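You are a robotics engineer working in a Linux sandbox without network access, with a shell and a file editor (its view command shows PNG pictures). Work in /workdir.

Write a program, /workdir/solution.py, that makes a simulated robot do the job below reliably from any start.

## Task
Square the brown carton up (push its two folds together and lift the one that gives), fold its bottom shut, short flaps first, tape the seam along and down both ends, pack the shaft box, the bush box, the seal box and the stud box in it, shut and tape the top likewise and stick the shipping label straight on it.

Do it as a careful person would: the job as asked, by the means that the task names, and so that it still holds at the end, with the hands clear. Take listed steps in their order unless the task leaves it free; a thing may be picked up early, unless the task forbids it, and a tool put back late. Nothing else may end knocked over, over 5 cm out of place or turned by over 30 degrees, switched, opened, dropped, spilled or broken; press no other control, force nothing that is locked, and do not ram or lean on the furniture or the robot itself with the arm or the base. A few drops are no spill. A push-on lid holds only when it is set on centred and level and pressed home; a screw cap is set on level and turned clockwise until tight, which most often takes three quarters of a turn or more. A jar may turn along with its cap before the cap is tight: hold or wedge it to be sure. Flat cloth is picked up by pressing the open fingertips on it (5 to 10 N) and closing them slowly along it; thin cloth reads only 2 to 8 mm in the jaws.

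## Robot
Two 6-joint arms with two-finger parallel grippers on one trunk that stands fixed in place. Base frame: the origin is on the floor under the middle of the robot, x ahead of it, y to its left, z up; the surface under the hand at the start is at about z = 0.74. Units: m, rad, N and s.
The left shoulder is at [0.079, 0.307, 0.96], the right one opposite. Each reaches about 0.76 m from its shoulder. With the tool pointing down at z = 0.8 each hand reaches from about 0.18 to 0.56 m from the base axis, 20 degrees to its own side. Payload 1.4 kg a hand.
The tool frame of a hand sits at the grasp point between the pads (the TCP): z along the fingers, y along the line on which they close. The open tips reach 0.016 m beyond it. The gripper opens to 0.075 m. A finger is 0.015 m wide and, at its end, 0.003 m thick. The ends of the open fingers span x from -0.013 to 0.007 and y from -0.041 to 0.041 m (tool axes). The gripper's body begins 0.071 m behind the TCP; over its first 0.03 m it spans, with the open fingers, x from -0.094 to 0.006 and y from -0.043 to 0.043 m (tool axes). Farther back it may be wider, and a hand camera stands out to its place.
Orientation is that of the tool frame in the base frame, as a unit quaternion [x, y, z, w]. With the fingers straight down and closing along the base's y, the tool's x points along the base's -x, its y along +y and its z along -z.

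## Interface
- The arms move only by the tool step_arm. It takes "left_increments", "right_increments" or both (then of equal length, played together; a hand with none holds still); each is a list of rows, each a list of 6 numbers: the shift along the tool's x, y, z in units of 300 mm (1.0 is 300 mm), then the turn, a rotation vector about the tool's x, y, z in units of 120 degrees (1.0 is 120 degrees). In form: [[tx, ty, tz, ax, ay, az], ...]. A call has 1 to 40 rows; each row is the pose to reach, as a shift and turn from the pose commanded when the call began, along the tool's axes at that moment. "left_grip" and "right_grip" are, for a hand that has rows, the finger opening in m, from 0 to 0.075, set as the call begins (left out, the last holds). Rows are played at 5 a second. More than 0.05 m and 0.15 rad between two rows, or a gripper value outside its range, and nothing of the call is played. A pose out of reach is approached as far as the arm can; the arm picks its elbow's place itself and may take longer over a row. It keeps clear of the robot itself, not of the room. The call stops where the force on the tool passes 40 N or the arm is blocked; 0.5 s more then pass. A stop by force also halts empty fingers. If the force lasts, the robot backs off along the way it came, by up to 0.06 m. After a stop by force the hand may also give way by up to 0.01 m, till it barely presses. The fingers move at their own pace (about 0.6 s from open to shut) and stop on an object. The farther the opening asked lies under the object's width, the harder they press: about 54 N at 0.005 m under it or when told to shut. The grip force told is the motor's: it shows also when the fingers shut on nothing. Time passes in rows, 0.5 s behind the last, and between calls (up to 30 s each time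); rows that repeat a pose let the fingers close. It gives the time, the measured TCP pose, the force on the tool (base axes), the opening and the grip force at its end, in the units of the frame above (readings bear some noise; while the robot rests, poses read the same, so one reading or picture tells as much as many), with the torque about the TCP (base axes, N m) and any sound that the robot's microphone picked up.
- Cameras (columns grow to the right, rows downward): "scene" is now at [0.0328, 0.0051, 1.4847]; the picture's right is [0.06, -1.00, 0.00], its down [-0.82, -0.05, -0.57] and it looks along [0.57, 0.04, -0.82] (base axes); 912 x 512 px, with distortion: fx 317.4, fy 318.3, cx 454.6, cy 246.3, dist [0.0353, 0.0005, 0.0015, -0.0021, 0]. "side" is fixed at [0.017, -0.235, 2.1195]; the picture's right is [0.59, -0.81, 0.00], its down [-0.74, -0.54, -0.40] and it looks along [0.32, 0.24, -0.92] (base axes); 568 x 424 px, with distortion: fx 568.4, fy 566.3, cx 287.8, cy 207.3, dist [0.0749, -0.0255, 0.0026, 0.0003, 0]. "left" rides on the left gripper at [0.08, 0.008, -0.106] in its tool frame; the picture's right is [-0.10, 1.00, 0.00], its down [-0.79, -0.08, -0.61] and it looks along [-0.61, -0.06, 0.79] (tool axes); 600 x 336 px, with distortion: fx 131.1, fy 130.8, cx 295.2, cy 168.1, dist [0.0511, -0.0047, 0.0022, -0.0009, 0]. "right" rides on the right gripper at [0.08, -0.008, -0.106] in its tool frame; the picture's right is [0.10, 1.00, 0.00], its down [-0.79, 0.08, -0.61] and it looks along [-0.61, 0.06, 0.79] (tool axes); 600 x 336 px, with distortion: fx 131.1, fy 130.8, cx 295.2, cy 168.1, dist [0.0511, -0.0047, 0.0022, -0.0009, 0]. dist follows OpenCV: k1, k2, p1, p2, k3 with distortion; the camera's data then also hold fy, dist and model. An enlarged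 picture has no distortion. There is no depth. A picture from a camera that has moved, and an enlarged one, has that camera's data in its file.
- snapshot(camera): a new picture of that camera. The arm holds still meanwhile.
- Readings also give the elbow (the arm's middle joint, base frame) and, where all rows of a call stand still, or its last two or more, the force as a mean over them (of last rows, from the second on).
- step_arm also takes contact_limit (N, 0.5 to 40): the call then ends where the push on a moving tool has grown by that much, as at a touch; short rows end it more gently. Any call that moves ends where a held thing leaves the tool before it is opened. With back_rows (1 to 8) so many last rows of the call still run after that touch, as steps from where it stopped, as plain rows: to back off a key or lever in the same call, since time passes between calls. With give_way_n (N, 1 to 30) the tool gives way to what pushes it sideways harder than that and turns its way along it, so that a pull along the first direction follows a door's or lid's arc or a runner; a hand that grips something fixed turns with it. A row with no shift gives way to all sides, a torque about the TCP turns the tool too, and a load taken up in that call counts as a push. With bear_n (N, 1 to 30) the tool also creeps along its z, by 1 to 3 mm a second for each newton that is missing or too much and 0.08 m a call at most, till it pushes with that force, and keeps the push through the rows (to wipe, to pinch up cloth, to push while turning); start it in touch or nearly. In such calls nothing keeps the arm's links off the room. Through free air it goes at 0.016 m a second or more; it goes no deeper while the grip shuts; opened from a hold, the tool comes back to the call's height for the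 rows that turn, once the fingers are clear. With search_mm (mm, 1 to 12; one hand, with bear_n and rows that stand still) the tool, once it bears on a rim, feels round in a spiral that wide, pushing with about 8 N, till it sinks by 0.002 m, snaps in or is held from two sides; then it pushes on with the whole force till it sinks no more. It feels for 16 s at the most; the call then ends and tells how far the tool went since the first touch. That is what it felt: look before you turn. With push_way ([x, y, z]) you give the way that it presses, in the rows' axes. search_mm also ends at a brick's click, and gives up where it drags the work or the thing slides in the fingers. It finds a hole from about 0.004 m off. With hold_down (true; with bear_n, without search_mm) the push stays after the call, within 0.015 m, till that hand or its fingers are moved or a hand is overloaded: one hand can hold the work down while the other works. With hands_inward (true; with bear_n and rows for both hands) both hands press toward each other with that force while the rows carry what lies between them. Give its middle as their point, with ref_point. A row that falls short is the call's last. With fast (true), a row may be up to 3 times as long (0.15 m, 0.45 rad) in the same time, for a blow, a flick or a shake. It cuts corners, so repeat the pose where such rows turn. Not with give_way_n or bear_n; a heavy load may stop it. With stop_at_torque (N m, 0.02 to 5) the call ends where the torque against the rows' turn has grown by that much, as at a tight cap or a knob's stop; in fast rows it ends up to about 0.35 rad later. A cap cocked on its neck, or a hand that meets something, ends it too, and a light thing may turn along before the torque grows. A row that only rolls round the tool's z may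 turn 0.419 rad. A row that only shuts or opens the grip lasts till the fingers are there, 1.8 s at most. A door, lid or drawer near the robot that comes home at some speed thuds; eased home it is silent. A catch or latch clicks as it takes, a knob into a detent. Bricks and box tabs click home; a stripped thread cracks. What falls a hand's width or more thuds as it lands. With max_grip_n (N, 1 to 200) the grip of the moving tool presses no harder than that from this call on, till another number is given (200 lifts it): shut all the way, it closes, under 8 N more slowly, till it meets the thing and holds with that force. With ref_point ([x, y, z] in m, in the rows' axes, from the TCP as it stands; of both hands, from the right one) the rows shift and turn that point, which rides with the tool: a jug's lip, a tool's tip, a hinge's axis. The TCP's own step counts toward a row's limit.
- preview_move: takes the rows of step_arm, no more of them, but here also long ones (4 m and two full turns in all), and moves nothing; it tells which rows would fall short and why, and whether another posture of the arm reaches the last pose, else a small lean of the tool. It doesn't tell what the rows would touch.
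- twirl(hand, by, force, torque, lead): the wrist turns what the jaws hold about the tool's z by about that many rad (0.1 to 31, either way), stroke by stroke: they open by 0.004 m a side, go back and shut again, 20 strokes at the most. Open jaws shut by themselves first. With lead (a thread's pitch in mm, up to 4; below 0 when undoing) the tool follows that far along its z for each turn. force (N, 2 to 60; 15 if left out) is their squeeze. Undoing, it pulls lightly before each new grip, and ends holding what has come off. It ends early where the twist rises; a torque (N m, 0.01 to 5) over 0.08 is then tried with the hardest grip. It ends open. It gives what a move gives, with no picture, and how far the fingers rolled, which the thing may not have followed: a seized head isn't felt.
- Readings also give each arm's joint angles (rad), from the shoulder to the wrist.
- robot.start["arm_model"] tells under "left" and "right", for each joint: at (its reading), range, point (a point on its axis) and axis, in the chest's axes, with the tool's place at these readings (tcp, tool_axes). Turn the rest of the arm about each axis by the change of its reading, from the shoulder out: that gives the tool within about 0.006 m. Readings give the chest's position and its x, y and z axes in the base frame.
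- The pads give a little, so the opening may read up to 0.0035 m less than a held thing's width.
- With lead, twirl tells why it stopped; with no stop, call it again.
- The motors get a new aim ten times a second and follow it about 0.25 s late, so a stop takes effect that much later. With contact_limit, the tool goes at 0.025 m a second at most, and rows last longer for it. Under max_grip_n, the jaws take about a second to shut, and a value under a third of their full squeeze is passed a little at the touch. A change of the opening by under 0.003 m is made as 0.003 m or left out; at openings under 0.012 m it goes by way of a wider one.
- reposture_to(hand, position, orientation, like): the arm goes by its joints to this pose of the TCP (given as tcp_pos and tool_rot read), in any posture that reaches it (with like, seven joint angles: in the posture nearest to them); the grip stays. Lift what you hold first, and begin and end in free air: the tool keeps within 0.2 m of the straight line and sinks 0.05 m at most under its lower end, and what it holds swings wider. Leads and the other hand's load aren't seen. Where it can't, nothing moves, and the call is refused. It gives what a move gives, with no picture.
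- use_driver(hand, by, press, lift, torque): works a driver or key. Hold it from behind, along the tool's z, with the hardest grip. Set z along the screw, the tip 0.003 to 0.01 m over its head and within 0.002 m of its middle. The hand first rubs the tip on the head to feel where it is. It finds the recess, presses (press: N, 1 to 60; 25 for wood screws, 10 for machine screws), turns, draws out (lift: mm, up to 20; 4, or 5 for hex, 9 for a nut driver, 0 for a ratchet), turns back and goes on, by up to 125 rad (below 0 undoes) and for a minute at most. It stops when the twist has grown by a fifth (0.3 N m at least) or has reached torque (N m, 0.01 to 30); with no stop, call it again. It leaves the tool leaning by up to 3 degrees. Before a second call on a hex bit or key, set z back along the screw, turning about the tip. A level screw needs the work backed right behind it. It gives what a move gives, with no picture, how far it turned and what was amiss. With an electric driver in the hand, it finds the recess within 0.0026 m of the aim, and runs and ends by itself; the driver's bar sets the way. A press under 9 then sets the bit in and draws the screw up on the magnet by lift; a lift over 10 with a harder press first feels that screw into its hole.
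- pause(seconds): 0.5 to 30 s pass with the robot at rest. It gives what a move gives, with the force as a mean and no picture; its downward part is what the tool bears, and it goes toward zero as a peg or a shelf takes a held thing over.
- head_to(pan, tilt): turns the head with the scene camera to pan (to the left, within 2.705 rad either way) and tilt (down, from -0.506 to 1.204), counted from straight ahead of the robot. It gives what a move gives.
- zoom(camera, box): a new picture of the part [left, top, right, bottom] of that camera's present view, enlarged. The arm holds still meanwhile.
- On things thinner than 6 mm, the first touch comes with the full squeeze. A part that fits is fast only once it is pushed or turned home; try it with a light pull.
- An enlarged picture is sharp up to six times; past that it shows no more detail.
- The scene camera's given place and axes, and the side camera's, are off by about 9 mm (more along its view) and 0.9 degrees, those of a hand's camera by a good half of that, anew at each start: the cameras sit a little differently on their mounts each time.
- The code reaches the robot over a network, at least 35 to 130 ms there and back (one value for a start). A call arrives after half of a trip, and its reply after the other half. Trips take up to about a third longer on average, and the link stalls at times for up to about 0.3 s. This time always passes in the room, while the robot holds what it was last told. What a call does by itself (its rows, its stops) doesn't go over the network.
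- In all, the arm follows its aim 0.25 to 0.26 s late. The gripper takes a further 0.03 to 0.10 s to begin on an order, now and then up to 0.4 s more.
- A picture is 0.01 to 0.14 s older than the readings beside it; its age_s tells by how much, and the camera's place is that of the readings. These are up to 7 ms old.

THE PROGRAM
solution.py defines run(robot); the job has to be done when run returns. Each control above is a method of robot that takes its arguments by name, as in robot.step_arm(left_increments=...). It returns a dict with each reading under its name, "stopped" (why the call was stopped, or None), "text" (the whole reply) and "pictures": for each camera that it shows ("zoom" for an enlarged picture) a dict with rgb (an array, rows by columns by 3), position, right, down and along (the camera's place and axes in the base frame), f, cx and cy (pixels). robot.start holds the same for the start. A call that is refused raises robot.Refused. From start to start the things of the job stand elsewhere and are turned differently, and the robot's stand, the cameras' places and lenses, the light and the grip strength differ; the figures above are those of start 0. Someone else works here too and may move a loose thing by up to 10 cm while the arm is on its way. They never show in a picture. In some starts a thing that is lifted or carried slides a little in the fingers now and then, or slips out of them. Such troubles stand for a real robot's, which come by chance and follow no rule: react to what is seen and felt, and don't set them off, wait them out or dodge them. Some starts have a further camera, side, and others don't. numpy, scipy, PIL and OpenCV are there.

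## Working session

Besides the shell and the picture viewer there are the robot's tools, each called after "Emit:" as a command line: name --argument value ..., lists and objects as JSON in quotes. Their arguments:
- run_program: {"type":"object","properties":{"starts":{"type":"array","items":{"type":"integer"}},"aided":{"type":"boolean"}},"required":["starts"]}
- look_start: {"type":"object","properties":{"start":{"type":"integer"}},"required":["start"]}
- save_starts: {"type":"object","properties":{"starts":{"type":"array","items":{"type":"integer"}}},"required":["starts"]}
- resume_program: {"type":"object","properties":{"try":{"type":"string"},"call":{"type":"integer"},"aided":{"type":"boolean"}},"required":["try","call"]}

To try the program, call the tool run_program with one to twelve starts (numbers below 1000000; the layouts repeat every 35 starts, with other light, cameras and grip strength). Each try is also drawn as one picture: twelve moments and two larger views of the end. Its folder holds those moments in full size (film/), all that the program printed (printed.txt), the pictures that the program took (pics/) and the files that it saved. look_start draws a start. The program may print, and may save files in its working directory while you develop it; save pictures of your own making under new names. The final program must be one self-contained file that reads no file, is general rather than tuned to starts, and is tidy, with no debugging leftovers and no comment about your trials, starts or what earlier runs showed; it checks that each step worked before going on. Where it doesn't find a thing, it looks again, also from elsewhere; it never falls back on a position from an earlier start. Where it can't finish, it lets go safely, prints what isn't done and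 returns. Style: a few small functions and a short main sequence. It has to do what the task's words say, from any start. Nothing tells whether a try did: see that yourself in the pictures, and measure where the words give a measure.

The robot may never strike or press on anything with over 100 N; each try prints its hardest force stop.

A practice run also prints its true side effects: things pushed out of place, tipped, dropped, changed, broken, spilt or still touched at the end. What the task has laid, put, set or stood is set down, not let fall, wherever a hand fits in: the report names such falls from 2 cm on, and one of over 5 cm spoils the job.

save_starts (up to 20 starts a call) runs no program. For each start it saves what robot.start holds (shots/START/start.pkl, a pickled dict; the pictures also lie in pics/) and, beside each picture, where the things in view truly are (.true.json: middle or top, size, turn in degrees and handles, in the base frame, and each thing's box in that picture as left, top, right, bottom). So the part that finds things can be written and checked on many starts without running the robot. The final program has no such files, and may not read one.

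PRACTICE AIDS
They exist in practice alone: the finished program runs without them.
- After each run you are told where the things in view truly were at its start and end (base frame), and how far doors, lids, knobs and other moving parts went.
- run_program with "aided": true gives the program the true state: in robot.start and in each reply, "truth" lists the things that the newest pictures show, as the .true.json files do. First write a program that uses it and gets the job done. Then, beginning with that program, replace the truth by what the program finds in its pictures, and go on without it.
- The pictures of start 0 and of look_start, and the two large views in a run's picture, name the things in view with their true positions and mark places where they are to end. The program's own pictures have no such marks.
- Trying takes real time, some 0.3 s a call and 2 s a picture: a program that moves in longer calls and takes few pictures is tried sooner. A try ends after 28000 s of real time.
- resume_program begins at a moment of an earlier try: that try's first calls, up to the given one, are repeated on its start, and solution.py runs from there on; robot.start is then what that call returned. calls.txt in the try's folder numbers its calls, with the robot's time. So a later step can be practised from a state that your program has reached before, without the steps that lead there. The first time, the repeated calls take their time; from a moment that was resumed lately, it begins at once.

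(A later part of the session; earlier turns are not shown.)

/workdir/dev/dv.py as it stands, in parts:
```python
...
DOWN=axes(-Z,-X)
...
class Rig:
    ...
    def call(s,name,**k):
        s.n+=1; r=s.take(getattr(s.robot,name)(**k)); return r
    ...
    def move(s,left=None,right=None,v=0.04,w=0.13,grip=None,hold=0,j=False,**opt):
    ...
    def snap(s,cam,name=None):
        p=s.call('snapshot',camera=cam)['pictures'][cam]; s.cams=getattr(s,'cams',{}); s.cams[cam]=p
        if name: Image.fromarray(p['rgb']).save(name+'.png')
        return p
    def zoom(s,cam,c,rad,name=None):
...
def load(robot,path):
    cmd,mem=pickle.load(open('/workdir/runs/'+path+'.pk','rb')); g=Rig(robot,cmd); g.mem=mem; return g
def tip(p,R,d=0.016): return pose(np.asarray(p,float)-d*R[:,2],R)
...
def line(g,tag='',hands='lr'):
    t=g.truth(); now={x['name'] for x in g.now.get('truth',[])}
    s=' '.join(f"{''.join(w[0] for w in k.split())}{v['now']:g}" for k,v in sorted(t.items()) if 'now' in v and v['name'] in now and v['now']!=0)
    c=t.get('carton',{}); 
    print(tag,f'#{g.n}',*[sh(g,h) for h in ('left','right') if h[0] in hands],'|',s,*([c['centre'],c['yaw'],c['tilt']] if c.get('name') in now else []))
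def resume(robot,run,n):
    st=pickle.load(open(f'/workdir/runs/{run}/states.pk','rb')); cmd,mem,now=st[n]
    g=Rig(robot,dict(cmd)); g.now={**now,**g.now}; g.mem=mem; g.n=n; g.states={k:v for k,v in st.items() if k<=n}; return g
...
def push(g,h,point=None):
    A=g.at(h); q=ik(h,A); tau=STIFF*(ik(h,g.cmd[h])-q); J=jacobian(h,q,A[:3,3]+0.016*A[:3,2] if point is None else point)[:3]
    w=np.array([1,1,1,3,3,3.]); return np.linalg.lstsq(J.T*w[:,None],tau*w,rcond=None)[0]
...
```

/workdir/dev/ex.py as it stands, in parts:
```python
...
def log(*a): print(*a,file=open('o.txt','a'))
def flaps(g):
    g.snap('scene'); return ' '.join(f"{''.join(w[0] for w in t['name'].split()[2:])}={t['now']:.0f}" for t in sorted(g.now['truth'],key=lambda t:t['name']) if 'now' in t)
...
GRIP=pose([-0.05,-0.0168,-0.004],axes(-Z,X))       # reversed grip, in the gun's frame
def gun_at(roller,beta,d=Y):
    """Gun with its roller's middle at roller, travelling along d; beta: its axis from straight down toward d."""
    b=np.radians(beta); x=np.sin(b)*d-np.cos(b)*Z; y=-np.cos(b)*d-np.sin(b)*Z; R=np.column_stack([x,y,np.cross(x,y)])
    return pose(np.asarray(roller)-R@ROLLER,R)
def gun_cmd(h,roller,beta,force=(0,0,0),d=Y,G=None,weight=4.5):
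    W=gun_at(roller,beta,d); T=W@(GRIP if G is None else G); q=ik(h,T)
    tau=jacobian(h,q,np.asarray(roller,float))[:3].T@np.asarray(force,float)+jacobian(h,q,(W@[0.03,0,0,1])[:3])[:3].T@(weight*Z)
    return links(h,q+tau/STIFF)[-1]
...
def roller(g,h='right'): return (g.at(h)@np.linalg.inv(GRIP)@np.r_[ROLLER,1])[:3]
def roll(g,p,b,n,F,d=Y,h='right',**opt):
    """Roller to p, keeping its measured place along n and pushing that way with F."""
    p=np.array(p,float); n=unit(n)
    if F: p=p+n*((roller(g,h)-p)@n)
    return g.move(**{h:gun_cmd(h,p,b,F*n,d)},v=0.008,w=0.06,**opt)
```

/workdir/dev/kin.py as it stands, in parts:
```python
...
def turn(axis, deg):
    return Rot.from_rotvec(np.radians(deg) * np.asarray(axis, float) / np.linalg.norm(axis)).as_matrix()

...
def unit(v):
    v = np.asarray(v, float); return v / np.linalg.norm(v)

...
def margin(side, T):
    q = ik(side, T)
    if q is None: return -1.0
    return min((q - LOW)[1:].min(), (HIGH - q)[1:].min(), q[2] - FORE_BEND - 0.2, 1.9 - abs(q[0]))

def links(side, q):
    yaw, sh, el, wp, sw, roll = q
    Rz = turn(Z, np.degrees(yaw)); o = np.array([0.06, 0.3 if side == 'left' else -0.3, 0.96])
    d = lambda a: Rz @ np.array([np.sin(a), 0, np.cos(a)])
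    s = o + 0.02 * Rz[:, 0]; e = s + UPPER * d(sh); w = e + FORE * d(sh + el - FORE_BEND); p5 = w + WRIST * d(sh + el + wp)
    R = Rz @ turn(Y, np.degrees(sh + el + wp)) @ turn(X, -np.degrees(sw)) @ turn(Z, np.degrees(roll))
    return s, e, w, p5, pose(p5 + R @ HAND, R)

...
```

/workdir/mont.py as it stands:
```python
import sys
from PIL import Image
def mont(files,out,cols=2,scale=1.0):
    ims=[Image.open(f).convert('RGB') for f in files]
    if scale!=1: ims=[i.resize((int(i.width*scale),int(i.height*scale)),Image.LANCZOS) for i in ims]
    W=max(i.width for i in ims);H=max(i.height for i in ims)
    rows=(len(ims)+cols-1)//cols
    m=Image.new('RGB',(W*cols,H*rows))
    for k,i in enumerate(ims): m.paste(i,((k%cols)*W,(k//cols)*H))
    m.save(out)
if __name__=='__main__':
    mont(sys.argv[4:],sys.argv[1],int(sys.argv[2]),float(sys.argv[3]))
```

```bash
cd /workdir; rm -f v/a.png; R=$(ls -d runs/* | tail -1); echo $R; cat $R/o.txt; python3 mont.py v/a.png 3 0.9 $R/{b5,b10,b13,b15,a}.png
```

```text
runs/057_start31
0 247 [2. 3. 1.] [-1.3 -0.2  0.4] None [ 0.4068 -0.0922  0.876 ] [  6.  -2. -11.]
1 249 [ 3.  2. -0.] [-2.8 -0.3 -2.3] None [ 0.4068 -0.0922  0.876 ] [ 6. -2. -9.]
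2 251 [-2. -5. -3.] [ 0.1  0.3 -3.6] rip, rip [ 0.4068 -0.0922  0.876 ] [ 9. -5. -9.]
3 253 [-0. -4. -6.] [-0.5  0.8 -3.1] None [ 0.4068 -0.0922  0.876 ] [11. -4. -8.]
4 255 [ 1. -1. -8.] [-0.6  1.1 -3.5] None [ 0.4068 -0.0922  0.876 ] [13. -4. -8.]
5 257 [  1.  -2. -10.] [-0.8  1.3 -2.9] None [ 0.4068 -0.0922  0.876 ] [14. -3. -7.]
6 261 [ 3. -1.  1.] [-0.9  1.1 -0.4] snap [ 0.4068 -0.0922  0.876 ] [14. -3. -9.]
7 263 [3. 1. 4.] [-0.7  0.7 -1. ] None [ 0.4068 -0.0932  0.876 ] [14. -3. -8.]
8 265 [-1. -8.  6.] [-0.3  0.4 -0.8] None [ 0.4068 -0.0957  0.876 ] [13. -2. -8.]
9 267 [ -2. -18.   4.] [-0.1  0.5 -0.3] rip [ 0.4083 -0.1148  0.876 ] [11. -2. -9.]
10 269 [ -3. -29.   2.] [ 0.2  0.3 -0. ] None [ 0.4088 -0.1268  0.876 ] [12. -3. -9.]
11 272 [  1. -35.  -1.] [-0.3 -0.1  0.6] None [ 0.4085 -0.1339  0.876 ] [ 11.  -3. -10.]
12 274 [  1. -39.  -1.] [-0.3 -0.7  0.3] None [ 0.4088 -0.1388  0.876 ] [10. -3. -9.]
13 276 [  1. -45.  -1.] [-0.7 -1.   0.1] snap [ 0.4093 -0.1508  0.876 ] [ 11.  -4. -11.]
14 279 [2. 2. 2.] [-0.5 -0.  -0.2] None [ 0.4093 -0.1508  0.876 ] [ 13.  -4. -11.]
15 281 [-0.  3. -4.] [-0.7 -0.7  0.8] None [ 0.4093 -0.1508  0.876 ] [  9.  -2. -12.]
```

View /workdir/v/a.png

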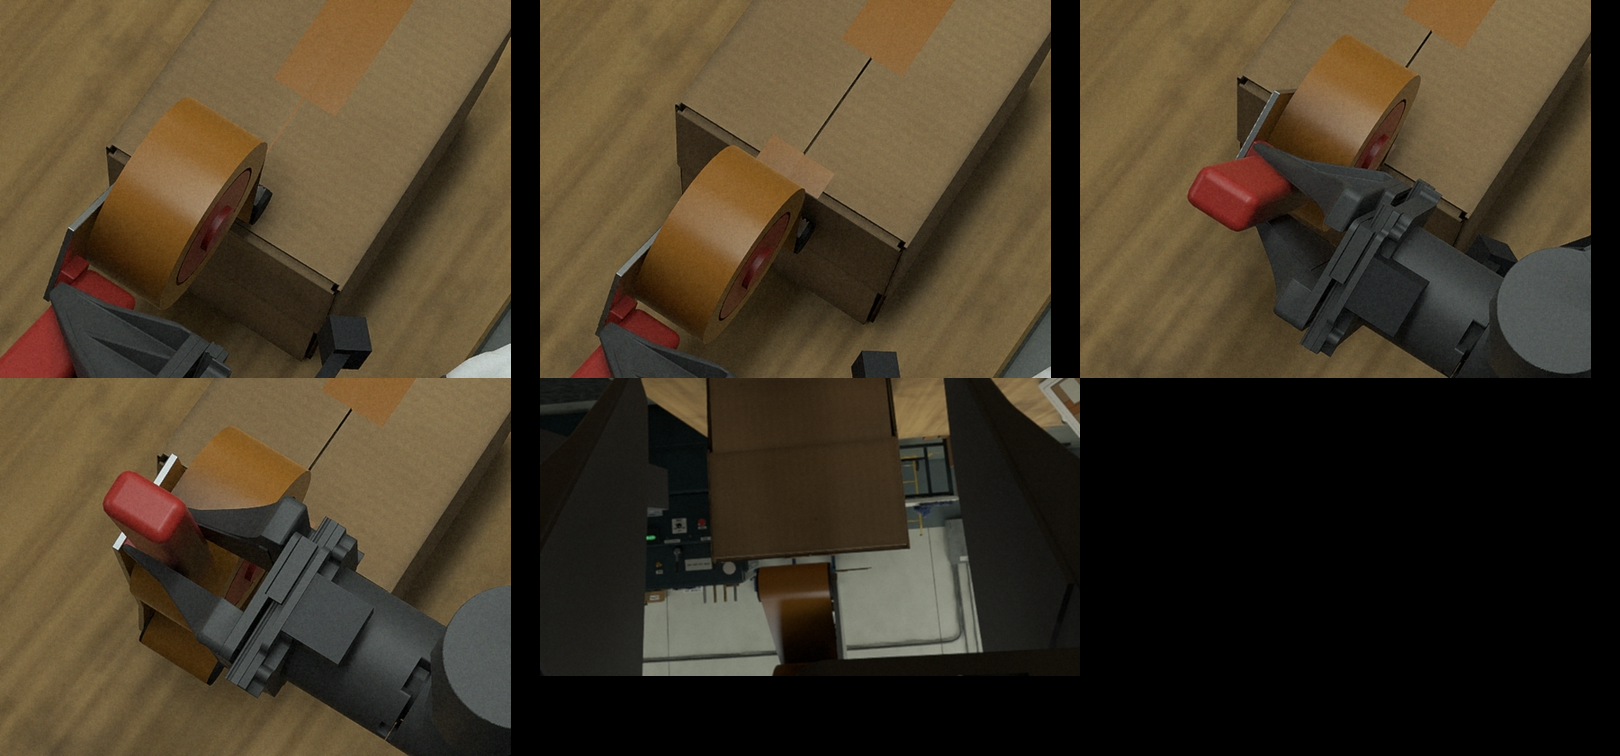

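```bash
cd /workdir; cat > solution.py <<'E'
import sys; sys.path.insert(0,'/workdir/dev')
from ex import *
def run(robot):
    g=resume(robot,'056_start31',245); C=np.array([0.407,-0.092,0.930]); d=unit([-0.04,1,0]); off=np.array([0.009,-0.009,-0.009])
    steps=[(-0.03,0.0125,0,-Z,0),(-0.03,0.0125,0,-Z,2),(-0.03,0.0125,0,-Z,2),(0.0,0.0125,0,-Z,2),(0.0,0.0125,0,-Z,3),(0.0,0.0125,0,-Z,4),(0.0,0.0125,0,-Z,5),(0.0,0.0125,-35,-Z,4),(0.02,0.0125,-35,-Z,4),(0.02,0.0125,-35,-Z,6),(0.04,0.0125,-35,-Z,8),(0.04,0.0125,-55,-Z,6),(0.07,0.0125,-55,-Z,6),(0.07,0.0125,-55,-Z,10),(0.09,0.0125,-55,-Z,10),(0.09,0.03,-40,-Z,0),(0.0,0.1,0,-Z,0),(-0.25,0.08,0,-Z,0)]
    for i,(y,z,b,n,F) in enumerate(steps):
        p=C+y*d+z*Z; r=roll(g,p-off,b,n,F,d)
        log(i,g.n,y,b,F,((roller(g)+off-p)*1000).round(),(push(g,'right',p)-4.5*Z).round(1),r.get('heard'))
        if i in(6,10,14): g.zoom('side',C+0.02*d,0.12,'b%d'%i)
    g.zoom('side',C,0.15,'a'); g.zoom('scene',C,0.15,'c')
    g.move(right=gun_cmd('right',C+[0,-0.35,0.0],30),j=True); g.snap('right','d'); g.zoom('side',C-0.12*d,0.08,'e')
    g.end()
E
```

```text
(no output)
```

Emit:
resume_program --try "056_start31" --call 245 --aided true

```text
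start 31: the program ran to its end; ended at 763 s after 28 calls; force stops 0; side effects: sp gun is still touched; picture: runs/058_start31/film.png
truly, at the start (base frame, m): brown carton middle [0.357, 0.168, 0.742], turned -90.0 degrees; shaft box middle [0.648, 0.315, 0.765], turned 13.0 degrees; brown carton inside top [0.313, 0.167, 0.828], turned -90.0 degrees; bush box middle [0.5, 0.406, 0.757], turned 10.0 degrees; seal box middle [0.57, 0.203, 0.753], turned 54.0 degrees; stud box middle [0.367, 0.39, 0.754], turned -4.0 degrees; shipping label middle [0.3, -0.462, 0.815], turned -118.0 degrees; brown carton back bottom flap middle [0.265, -0.003, 0.752], turned to 0.0 degrees (shut 90.0, open 0.0); brown carton back wall middle [0.359, -0.002, 0.752], turned to 178.0 degrees (shut 90.0, open 0.0); brown carton left bottom flap middle [0.267, 0.202, 0.749], turned to 0.0 degrees (shut 90.0, open 0.0); brown carton left wall middle [0.357, 0.203, 0.749], turned to 2.0 degrees (shut 90.0, open 0.0); brown carton back top flap middle [0.452, -0.001, 0.752], turned to 0.0 degrees (shut 90.0, open 0.0); brown carton front bottom flap middle [0.264, 0.167, 0.742], turned to 0.0 degrees (shut 90.0, open 0.0); brown carton left top flap middle [0.447, 0.204, 0.749], turned to 0.0 degrees (shut 90.0, open 0.0); brown carton front top flap middle [0.451, 0.168, 0.742], turned to 0.0 degrees (shut 90.0, open 0.0); red tape gun middle [0.48, -0.273, 0.769], turned 5.0 degrees
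truly, at the end (base frame, m): brown carton middle [0.321, -0.097, 0.876], turned -87.0 degrees; shaft box middle [0.648, 0.315, 0.765], turned 13.0 degrees; brown carton inside top [0.408, -0.093, 0.921], turned -87.0 degrees; bush box middle [0.5, 0.406, 0.757], turned 10.0 degrees; seal box middle [0.57, 0.203, 0.753], turned 54.0 degrees; stud box middle [0.366, 0.389, 0.754], turned -4.0 degrees; shipping label middle [0.3, -0.462, 0.815], turned -118.0 degrees; red tape gun middle [0.412, -0.553, 1.02], turned 91.0 degrees; label feeder middle [0.323, -0.474, 0.777], turned -118.0 degrees; brown carton left wall middle [0.402, 0.029, 0.876], turned to 89.7 degrees (shut 90.0, open 0.0); brown carton left top flap middle [0.402, 0.028, 0.787], turned to 0.2 degrees (shut 90.0, open 0.0); brown carton left bottom flap middle [0.404, -0.014, 0.921], turned to 92.9 degrees (shut 90.0, open 0.0); brown carton right wall middle [0.414, -0.215, 0.876], turned to 89.7 degrees (shut 90.0, open 0.0); brown carton right bottom flap middle [0.412, -0.172, 0.919], turned to 95.4 degrees (shut 90.0, open 0.0)
truly, parts that move: brown carton back bottom flap turns from 90 (shut) to 0 (open) degrees: 0 at the start, 0 to 90.5 on the way, 90.5 at the end; brown carton back wall turns from 90 (shut) to 0 (open) degrees: 178 at the start, 90.3 to 178 on the way, 90.3 at the end; brown carton left bottom flap turns from 90 (shut) to 0 (open) degrees: 0 at the start, 0 to 92.9 on the way, 92.9 at the end; brown carton left wall turns from 90 (shut) to 0 (open) degrees: 2 at the start, 2 to 89.7 on the way, 89.7 at the end; brown carton back top flap turns from 90 (shut) to 0 (open) degrees: 0 at the start, 0 to 1.3 on the way, 1.3 at the end; brown carton front bottom flap turns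 from 90 (shut) to 0 (open) degrees: 0 at the start, 0 to 90.4 on the way, 90.4 at the end; brown carton left top flap turns from 90 (shut) to 0 (open) degrees: 0 at the start, 0 to 0.2 on the way, 0.2 at the end; brown carton front top flap turns from 90 (shut) to 0 (open) degrees: 0 at the start, 0 to 1.5 on the way, 1.5 at the end
```

```bash
cd /workdir; rm -f v/a.png; R=$(ls -d runs/* | tail -1); echo $R; cat $R/o.txt; python3 mont.py v/a.png 3 0.65 $R/{b6,b10,b14,a,c,e}.png
```

```text
runs/058_start31
0 246 -0.03 0 0 [4. 4. 5.] [-1.2 -0.6 -0. ] None
1 247 -0.03 0 2 [2. 2. 5.] [-1.7 -0.9 -1.1] None
2 248 -0.03 0 2 [2. 2. 5.] [-1.8 -0.8 -1. ] None
3 249 0.0 0 2 [1. 0. 4.] [-1.1 -0.6 -1.6] None
4 250 0.0 0 3 [ 1. -1.  4.] [-0.9 -0.5 -2.8] None
5 251 0.0 0 4 [ 0. -0.  4.] [-0.8 -0.6 -3.8] rip
6 252 0.0 0 5 [ 1. -1.  3.] [-1.  -0.6 -4.7] None
7 255 0.0 -35 4 [-1.  4. -5.] [-0.6  0.3 -2. ] rip
8 256 0.02 -35 4 [-1. -4. -6.] [-0.1  0.7 -3.7] None
9 257 0.02 -35 6 [-0. -2. -6.] [-0.3  0.5 -5.7] None
10 258 0.04 -35 8 [-1. -9. -7.] [-0.5  1.  -7.6] rip
11 260 0.04 -55 6 [ -1.  -4. -11.] [-0.6  1.6 -5.2] None
12 261 0.07 -55 6 [  1.  -4. -11.] [-1.1  1.6 -5.9] rip
13 262 0.07 -55 10 [  1.  -3. -13.] [-0.9  1.4 -9.6] None
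14 263 0.09 -55 10 [ -0.  -8. -13.] [-0.9  1.9 -9.7] None
15 265 0.09 -40 0 [-1.  1. -4.] [-0.1  0.7  0.7] rip
16 266 0.0 0 0 [4. 3. 2.] [-1.7 -0.6  0.2] snap
17 267 -0.25 0 0 [ 2. -1.  3.] [-0.1 -0.4 -0.3] None
```

View /workdir/v/a.png

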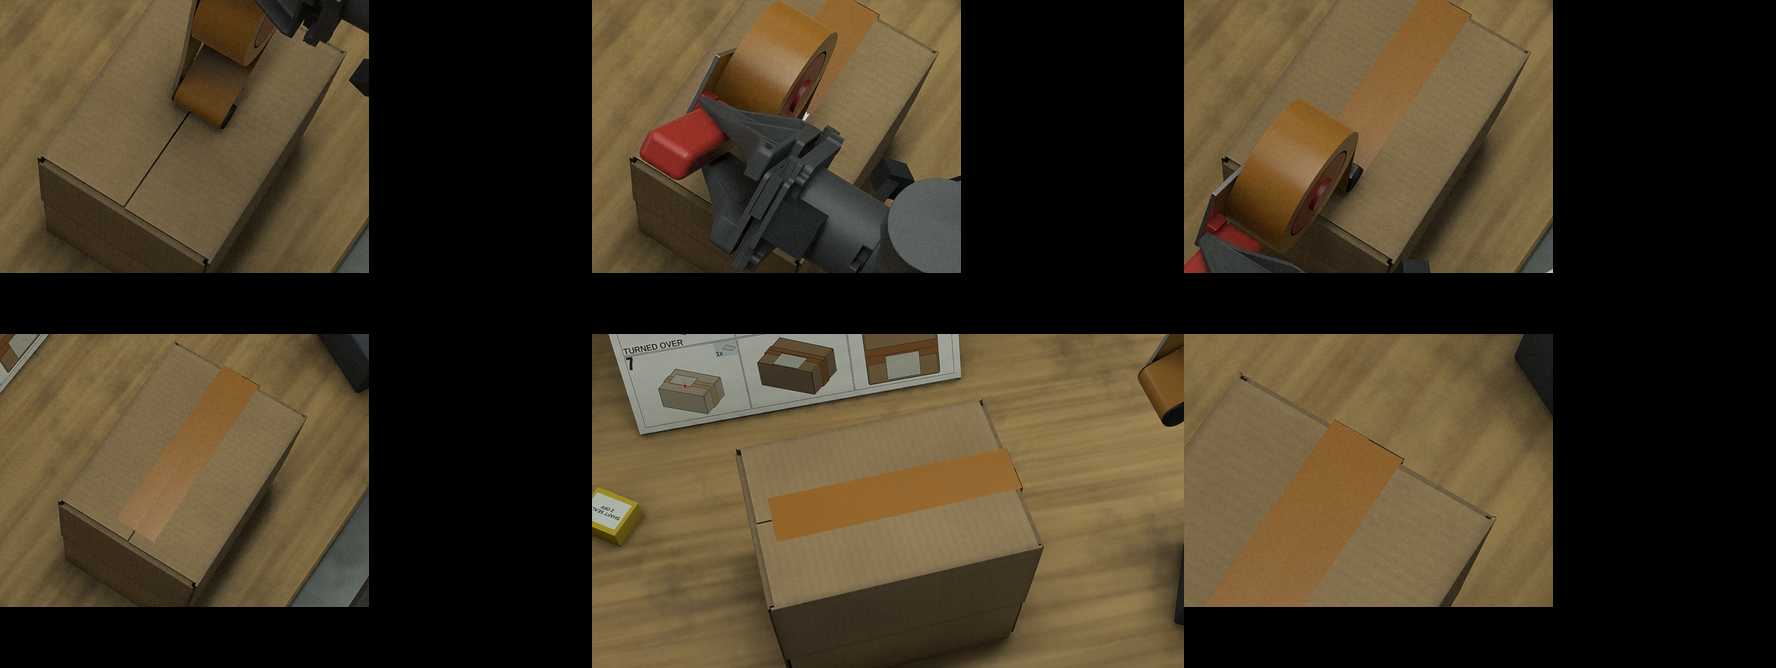

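```bash
cd /workdir
cat dev/ov.py | head -40; python3 - <<'E'
import pickle
s=pickle.load(open('/workdir/shots/3/start.pkl','rb'))
print({k:(v if k!='rgb' else v.shape) for k,v in s['pictures']['scene'].items()})
E
```

```text
import sys,pickle,cv2,numpy as np
sys.path.insert(0,'/workdir/dev')
from kin import *
def proj(c,P):
    d=np.asarray(P)-c['position']; z=d@np.array(c['along'])
    return np.stack([c['cx']+c['f']*(d@np.array(c['right']))/z,c['cy']+c['f']*(d@np.array(c['down']))/z],-1)
def box(x,y,z): return np.array([[a,b,c] for a in x for b in y for c in z])
def parts(o,side):
    out=[]
    for s in (1,-1):
        f=np.array([[0.007,0,0.016],[-0.008,0,0.016],[0.007,0.003,0.016],[-0.008,0.003,0.016],[0.004,0,-0.068],[-0.088,0,-0.068],[0.004,0.02,-0.068],[-0.088,0.02,-0.068]])
        f[:,1]=s*(f[:,1]+o/2); out.append(f)
    out.append(box((-0.094,0.006),(-0.043,0.043),(-0.071,-0.095)))
    out.append(box((-0.074,-0.014),(-0.03,0.03),(-0.095,-0.2)))
    yc=0.008 if side=='left' else -0.008
    out.append(box((0.068,0.098),(yc-.015,yc+.015),(-0.10,-0.13)))
    return out
if __name__=='__main__':
    ims=[]
    for n,oo in zip(sys.argv[1::2],sys.argv[2::2]):
        c=pickle.load(open(n+'.pkl','rb')); im=cv2.imread(n+'.png'); im=cv2.resize(im,None,fx=2,fy=2,interpolation=cv2.INTER_CUBIC)
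        im=(255*(im/255.)**0.6).astype(np.uint8)
        for h,side in (('L','left'),('R','right')):
            T=c[h]
            for k,p in enumerate(parts(float(oo),side)):
                uv=proj(c,p@T[:3,:3].T+T[:3,3])*2
                for i in range(8):
                    for b in (1,2,4):
                        if not i&b: cv2.line(im,tuple(uv[i].astype(int).tolist()),tuple(uv[i|b].astype(int).tolist()),[(0,255,0),(0,255,255),(255,255,0),(255,0,255),(0,0,255)][k],1,cv2.LINE_AA)
        ims.append(im)
    cv2.imwrite('/workdir/v/a.png',np.vstack(ims))
{'position': array([ 2.9700e-02, -1.0000e-04,  1.4811e+00]), 'right': array([-5.e-04, -1.e+00,  0.e+00]), 'down': array([-8.482e-01,  4.000e-04, -5.297e-01]), 'along': array([ 5.297e-01, -2.000e-04, -8.482e-01]), 'f': 421.3, 'cx': 454.6, 'cy': 246.3, 'fy': 422.6, 'dist': array([ 0.0353,  0.0005,  0.0015, -0.0021,  0.    ]), 'model': 'radial', 'age_s': 0.052, 'rgb': (512, 912, 3)}
```

```bash
cd /workdir; cat > dev/tops.py <<'E'
import sys,pickle,cv2,numpy as np
def project(c,P):
    d=np.asarray(P,float)-c['position']; z=d@np.array(c['along']); x=(d@np.array(c['right']))/z; y=(d@np.array(c['down']))/z
    if 'dist' in c:
        k1,k2,p1,p2,k3=c['dist']; r=x*x+y*y; s=1+r*(k1+r*(k2+r*k3))
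        x,y=x*s+2*p1*x*y+p2*(r+2*x*x),y*s+p1*(r+2*y*y)+2*p2*x*y
    return np.stack([c['cx']+c['f']*x,c['cy']+c.get('fy',c['f'])*y],-1)
def topview(c,res=0.004,x=(0.1,0.95),y=(-0.75,0.75),z=0.74):
    xs=np.arange(x[1],x[0],-res); ys=np.arange(y[1],y[0],-res); P=np.stack([*np.meshgrid(xs,ys,indexing='ij'),np.full((len(xs),len(ys)),z)],-1)
    uv=project(c,P).astype(np.float32); return cv2.remap(c['rgb'],uv[...,0],uv[...,1],cv2.INTER_LINEAR)
if __name__=='__main__':
    ims=[]
    for s in range(35):
        c=pickle.load(open(f'/workdir/shots/{s}/start.pkl','rb'))['pictures']['scene']; im=topview(c).copy()
        for x in (0.3,0.5,0.7): cv2.line(im,(0,int((0.95-x)/0.004)),(375,int((0.95-x)/0.004)),(0,255,255),1)
        for y in (-0.25,0,0.25): cv2.line(im,(int((0.75-y)/0.004),0),(int((0.75-y)/0.004),213),(0,255,255),1)
        cv2.putText(im,str(s),(3,20),0,0.7,(255,255,0),2); ims.append(im)
    cv2.imwrite('/workdir/v/a.png',np.vstack([np.hstack(ims[i:i+5]) for i in range(0,35,5)])[...,::-1])
E
python3 dev/tops.py
```

```text
(no output)
```

View /workdir/v/a.png

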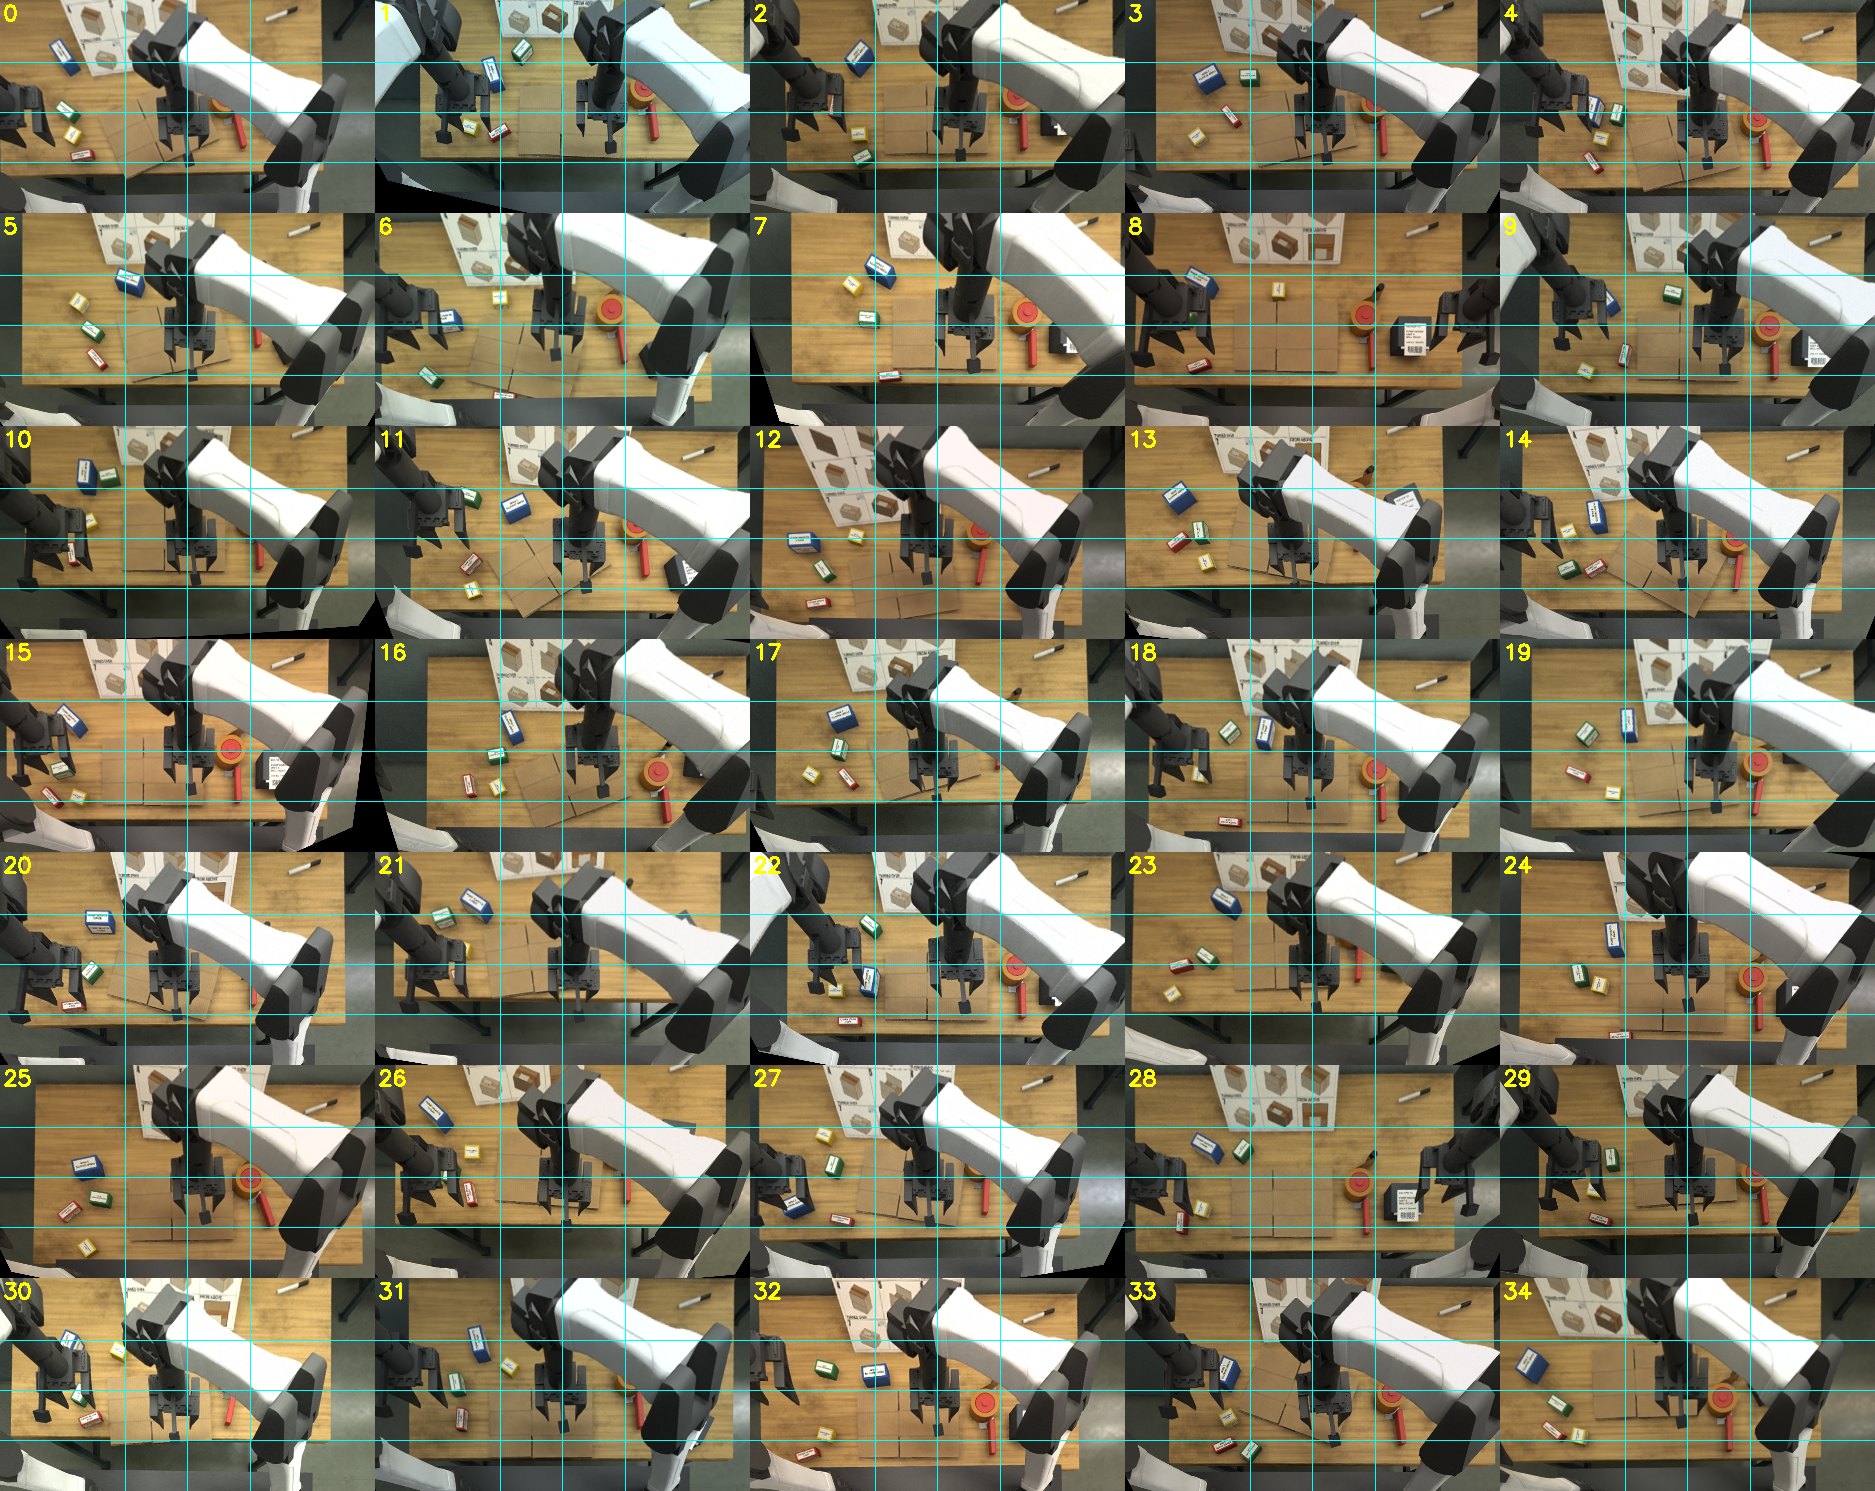

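```bash
cd /workdir; nproc; cat > dev/col.py <<'E'
from ex import *
def seg(a,b,r,step=0.02):
    n=max(2,int(np.linalg.norm(np.asarray(b)-a)/step)+1); return [np.r_[p,r] for p in np.linspace(a,b,n)]
def hand_balls(o=0.03):
    B=[]
    for s in (1,-1):
        y=s*(o/2+0.003)
        B+=seg([0,y,0.012],[0,s*(o/2+0.01),-0.06],0.007,0.012)+seg([-0.004,y,0.012],[-0.082,s*(o/2+0.01),-0.066],0.007,0.012)
    for x in (-0.01,-0.044,-0.078): B+=seg([x,-0.028,-0.085],[x,0.028,-0.085],0.018)
    B+=seg([-0.044,0,-0.11],[-0.044,0,-0.17],0.033)+seg([0,0,-0.11],[0.08,0,-0.12],0.007,0.012)+[np.array([0.09,0,-0.122,0.018])]
    return np.array(B)
HB=hand_balls()
GB=np.array(seg([-0.14,-0.0168,0],[-0.03,-0.0168,0],0.02)+[np.r_[0.04+0.033*np.cos(a),0.0075+0.033*np.sin(a),z,0.024] for a in np.arange(0,6.28,0.6) for z in(-0.008,0.008)]+seg([0.141,-0.05,-0.018],[0.141,-0.05,0.018],0.0125,0.01)+seg([0.08,-0.03,-0.02],[0.13,-0.04,-0.02],0.012))
def put(T,B): return np.c_[B[:,:3]@T[:3,:3].T+T[:3,3],B[:,3]]
def arm_balls(h,T,o=None):
    q=ik(h,T); s,e,w,p5,_=links(h,q)
    return np.vstack([seg(s,e,0.045,0.03),seg(e,w,0.045,0.03),seg(w,p5,0.042,0.03),put(T,HB if o is None else hand_balls(o))])
def clear(A,B): return (np.linalg.norm(A[:,None,:3]-B[None,:,:3],axis=2)-A[:,None,3]-B[None,:,3]).min()
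def box_clear(A,T,half):
    p=np.abs((A[:,:3]-T[:3,3])@T[:3,:3])-half; return (np.linalg.norm(np.maximum(p,0),axis=1)+np.minimum(p.max(1),0)-A[:,3]).min()
def aim(az,lean,roll=0): return turn(Z,az)@turn(Y,-lean)@DOWN@turn(Z,roll)
E
cat > /tmp/s.py <<'E'
import sys; sys.path.insert(0,'/workdir/dev')
from col import *
from scipy.optimize import differential_evolution as de
from multiprocessing import Pool
def job(a):
    gam,cx,top_=a; d=turn(Z,gam)@Y; w=turn(Z,gam)@X
    def f(v,show=False):
        cy,b,u,vv,az,lean,rl=v; C=np.array([cx,cy,top_]); L=tip(C+u*d+vv*w,aim(az,lean,rl)); ml=margin('left',L)
        if ml<-0.5: return 1
        A=arm_balls('left',L); cl=[];ms=[ml]
        for y,z,bb in ((0.115,0.0125,b),(0.137,-0.055,b),(0.137,-0.055,-28)):
            W=gun_at(C+y*d+z*Z,bb,d); T=W@GRIP; ms.append(margin('right',T))
            if ms[-1]<-0.5: return 1
            cl.append(clear(A,np.vstack([arm_balls('right',T),put(W,GB)])))
        if show: return np.round(v,3),np.round(cl,3),np.round(ms,2)
        return -min(min(cl),min(ms)*0.25)
    r=de(f,[(-0.1,0.06),(-75,-46),(-0.08,0.11),(-0.07,0.075),(-150,0),(0,75),(-110,110)],popsize=8,maxiter=25,seed=1,polish=False)
    return a,f(r.x,True)
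with Pool(4) as p:
    for r in p.imap(job,[(g,cx,t) for g in (0,20,40) for cx in (0.42,0.48) for t in (0.93,0.845)]): print(*r,flush=True)
E
time python3 /tmp/s.py
```

```text
2
(0, 0.42, 0.93) (array([ -0.059, -62.206,   0.043,  -0.055, -68.991,  24.433,  24.521]), array([0.016, 0.021, 0.005]), array([0.7 , 0.24, 0.04, 0.37]))
(0, 0.42, 0.845) (array([ -0.062, -62.831,  -0.039,  -0.033, -83.894,  33.146, -50.019]), array([0.026, 0.065, 0.028]), array([0.89, 0.31, 0.12, 0.37]))
(0, 0.48, 0.93) (array([ -0.084, -59.067,   0.079,  -0.067, -76.715,  26.968,  14.094]), array([0.006, 0.024, 0.001]), array([0.63, 0.3 , 0.2 , 0.5 ]))
(0, 0.48, 0.845) (array([ -0.071, -55.905,   0.044,  -0.067, -49.059,  19.354,  -4.919]), array([0.017, 0.02 , 0.018]), array([0.77, 0.42, 0.19, 0.49]))
(20, 0.42, 0.93) (array([ -0.05 , -54.62 ,   0.044,  -0.067, -19.461,  27.335, -16.394]), array([0.009, 0.013, 0.01 ]), array([0.74, 0.54, 0.52, 0.64]))
(20, 0.42, 0.845) (array([ -0.089, -73.236,   0.016,  -0.06 ,  -8.519,  32.8  ,  -8.16 ]), array([0.031, 0.055, 0.03 ]), array([0.89, 0.51, 0.44, 0.48]))
(20, 0.48, 0.93) (array([  0.023, -60.444,   0.049,  -0.066, -14.889,  24.3  ,  -5.123]), array([0.015, 0.025, 0.011]), array([0.7 , 0.33, 0.25, 0.7 ]))
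(20, 0.48, 0.845) (array([ -0.002, -74.315,   0.001,  -0.043, -15.055,  29.357,   9.727]), array([0.037, 0.064, 0.036]), array([0.99, 0.54, 0.22, 0.72]))
(40, 0.42, 0.93) (array([ -0.098, -71.619,   0.053,   0.075, -77.731,  68.656, -23.77 ]), array([0.04 , 0.041, 0.039]), array([0.67, 0.4 , 0.32, 0.61]))
(40, 0.42, 0.845) (array([ -0.071, -52.507,   0.034,   0.074, -78.414,  43.511, -31.631]), array([0.033, 0.051, 0.036]), array([0.96, 0.47, 0.22, 0.36]))
(40, 0.48, 0.93) (array([ -0.089, -47.913,   0.098,   0.072, -85.502,  69.036, -93.903]), array([0.037, 0.038, 0.038]), array([0.43, 0.71, 0.61, 0.73]))
(40, 0.48, 0.845) (array([ -0.095, -59.499,   0.051,   0.072, -86.084,  70.629, -45.242]), array([0.038, 0.064, 0.043]), array([0.46, 0.38, 0.14, 0.36]))
real	0m16.243s
user	0m31.641s
sys	0m0.127s
```

```bash
cd /workdir
cp runs/052_start31/solution.py solution.py; python3 - <<'E'
s=open('/workdir/solution.py').read()
s=s.replace("'042_start31',146","'039_start31',109").replace("g.move(left=[up(g.cmd['left'],[0,0.05,0.0])],right=up(g.cmd['right'],[0,-0.05,0]))","log(flaps(g),g.cmd['left'][:3,3],g.cmd['right'][:3,3],f); g.move(left=[up(g.cmd['left'],[0,0.03,0.0])],right=up(g.cmd['right'],[0,-0.03,0]))").replace("g.call('pause',seconds=30); ","").replace("tries=2","tries=3,cap=15")
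open('/workdir/solution.py','w').write(s)
E
cat runs/039_start31/solution.py | tail -12
```

```text
    def P(h,th,r=0.062,out=0):
        k=1 if h=='left' else -1; t=np.radians(th)
        return tip([c[0],c[1]+k*(0.124-r*np.sin(t)+out),zh+r*np.cos(t)],side(h,45 if th<100 else 35,0))
    b=lambda *a,**k: {h:P(h,*a,**k) for h in ('left','right')}
    arc=lambda ts: {h:[P(h,t) for t in ts] for h in ('left','right')}
    g.move(**b(0,out=0.05),j=True,grip={'left':0,'right':0}); print('SAVE',g.n,flaps(g))
    for top,hold in ((90,0),(115,0),(135,0),(135,20)):
        g.move(**arc(range(0,top+1,5)),v=0.02); s=flaps(g)
        if hold: g.call('pause',seconds=hold); g.zoom('scene',c,0.3,'b')
        g.move(**arc(range(top,-1,-15)),v=0.03); g.move(**b(0,out=0.03)); print(top,hold,s,'->',flaps(g),frame(g)['c'])
    g.call('pause',seconds=20); print(flaps(g))
    g.end()
```

Emit:
resume_program --try "039_start31" --call 109 --aided true

```text
start 31: the program ran to its end; ended at 352 s after 62 calls; force stops 0; side effects: none; picture: runs/059_start31/film.png
truly, at the start (base frame, m): brown carton middle [0.357, 0.168, 0.742], turned -90.0 degrees; shaft box middle [0.648, 0.315, 0.765], turned 13.0 degrees; brown carton inside top [0.313, 0.167, 0.828], turned -90.0 degrees; bush box middle [0.5, 0.406, 0.757], turned 10.0 degrees; seal box middle [0.57, 0.203, 0.753], turned 54.0 degrees; stud box middle [0.367, 0.39, 0.754], turned -4.0 degrees; shipping label middle [0.3, -0.462, 0.815], turned -118.0 degrees; brown carton back bottom flap middle [0.265, -0.003, 0.752], turned to 0.0 degrees (shut 90.0, open 0.0); brown carton back wall middle [0.359, -0.002, 0.752], turned to 178.0 degrees (shut 90.0, open 0.0); brown carton left bottom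 flap middle [0.267, 0.202, 0.749], turned to 0.0 degrees (shut 90.0, open 0.0); brown carton left wall middle [0.357, 0.203, 0.749], turned to 2.0 degrees (shut 90.0, open 0.0); brown carton back top flap middle [0.452, -0.001, 0.752], turned to 0.0 degrees (shut 90.0, open 0.0); brown carton front bottom flap middle [0.264, 0.167, 0.742], turned to 0.0 degrees (shut 90.0, open 0.0); brown carton left top flap middle [0.447, 0.204, 0.749], turned to 0.0 degrees (shut 90.0, open 0.0); brown carton front top flap middle [0.451, 0.168, 0.742], turned to 0.0 degrees (shut 90.0, open 0.0); red tape gun middle [0.48, -0.273, 0.769], turned 5.0 degrees
truly, at the end (base frame, m): brown carton middle [0.367, -0.004, 0.876], turned -65.0 degrees; shaft box middle [0.648, 0.315, 0.765], turned 13.0 degrees; brown carton inside top [0.446, 0.032, 0.921], turned -65.0 degrees; bush box middle [0.5, 0.406, 0.757], turned 10.0 degrees; seal box middle [0.57, 0.203, 0.753], turned 54.0 degrees; stud box middle [0.366, 0.389, 0.754], turned -4.0 degrees; shipping label middle [0.3, -0.462, 0.815], turned -118.0 degrees; brown carton front bottom flap middle [0.398, 0.01, 0.954], turned to 51.6 degrees (shut 90.0, open 0.0); brown carton left bottom flap middle [0.413, 0.103, 0.925], turned to 87.6 degrees (shut 90.0, open 0.0); brown carton left wall middle [0.395, 0.142, 0.876], turned to 89.7 degrees (shut 90.0, open 0.0); brown carton back bottom flap middle [0.496, 0.055, 0.956], turned to 47.6 degrees (shut 90.0, open 0.0); brown carton right bottom flap middle [0.479, -0.04, 0.925], turned to 87.3 degrees (shut 90.0, open 0.0); brown carton back wall middle [0.525, 0.068, 0.876], turned to 90.3 degrees (shut 90.0, open 0.0); brown carton left top flap middle [0.395, 0.142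, 0.787], turned to 0.2 degrees (shut 90.0, open 0.0); brown carton front top flap middle [0.368, -0.004, 0.783], turned to 0.8 degrees (shut 90.0, open 0.0); brown carton right wall middle [0.497, -0.079, 0.876], turned to 89.7 degrees (shut 90.0, open 0.0)
truly, parts that move: brown carton back bottom flap turns from 90 (shut) to 0 (open) degrees: 0 at the start, -4.5 to 83.1 on the way, 47.6 at the end; brown carton back wall turns from 90 (shut) to 0 (open) degrees: 178 at the start, 45 to 178 on the way, 90.3 at the end; brown carton left bottom flap turns from 90 (shut) to 0 (open) degrees: 0 at the start, 0 to 124.3 on the way, 87.6 at the end; brown carton left wall turns from 90 (shut) to 0 (open) degrees: 2 at the start, 2 to 135 on the way, 89.7 at the end; brown carton back top flap turns from 90 (shut) to 0 (open) degrees: 0 at the start, 0 to 6.8 on the way, 2.1 at the end; brown carton front bottom flap turns from 90 (shut) to 0 (open) degrees: 0 at the start, -4.3 to 90.3 on the way, 51.6 at the end; brown carton left top flap turns from 90 (shut) to 0 (open) degrees: 0 at the start, 0 to 0.3 on the way, 0.2 at the end; brown carton front top flap turns from 90 (shut) to 0 (open) degrees: 0 at the start, -7.1 to 9 on the way, 0.8 at the end
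```

```bash
cd /workdir; rm -f v/a.png; R=$(ls -d runs/* | tail -1); echo $R; cat $R/o.txt; python3 mont.py v/a.png 2 0.6 $R/{a0,a30,a88,b}.png
```

```text
runs/059_start31
bbf=-2 bw=92 fbf=-2 lbf=75 ltf=0 lw=88 rbf=80 rtf=-0 rw=88 [0.3988 0.1894 0.9963] [ 0.3988 -0.1413  0.9963] {'c': array([0.399 , 0.0273, 0.876 ]), 'a': array([0., 0., 1.]), 'l': array([-0.0406,  0.9992,  0.    ]), 'w': array([1.    , 0.0005, 0.    ]), 's': np.float64(87.7)}
bbf=-1 bw=92 fbf=-1 ftf=0 lbf=75 ltf=0 lw=88 rbf=80 rw=88 0.0026
0.0032
10 123 bbf=9 bw=90 fbf=9 ftf=0 lbf=75 ltf=0 lw=90 rbf=79 rw=90 [-2.6 -0.2 -1. ] [ 4.2  0.2 -0.7] [0.4049 0.0286 0.8777] 2.6
0.0142
30 133 bbf=13 bw=90 fbf=9 ftf=0 lbf=77 ltf=0 lw=89 rbf=81 rw=90 [-15.   -8.2  -6.2] [17.5  3.7 -1.9] [0.421  0.0282 0.8763] 11.9
0.0379
60 144 bbf=22 bw=91 fbf=8 ftf=-5 lbf=81 ltf=0 lw=89 rbf=85 rw=89 [-13.7 -12.2 -13.7] [17.8  6.1 -1.8] [0.4428 0.034  0.876 ] 18.8
0.012
80 154 bbf=81 bw=92 fbf=78 ftf=7 lbf=90 ltf=0 lw=88 rbf=90 rw=88 [-6.3 -1.9 -7.4] [-0.9  0.2 -6.9] [0.4438 0.0243 0.876 ] 25.8
0.0054
88 164 bbf=83 bw=92 fbf=90 ftf=6 lbf=98 ltf=0 lw=88 rbf=90 rw=88 [  4.9  -0.3 -15.5] [  1.6   1.9 -15.7] [0.4446 0.0244 0.876 ] 24.8
bbf=83 bw=92 fbf=90 ftf=6 lbf=98 ltf=0 lw=88 rbf=90 rw=88
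169 bbf=48 bw=90 fbf=52 ftf=1 lbf=88 ltf=0 lw=90 rbf=87 rw=90
```

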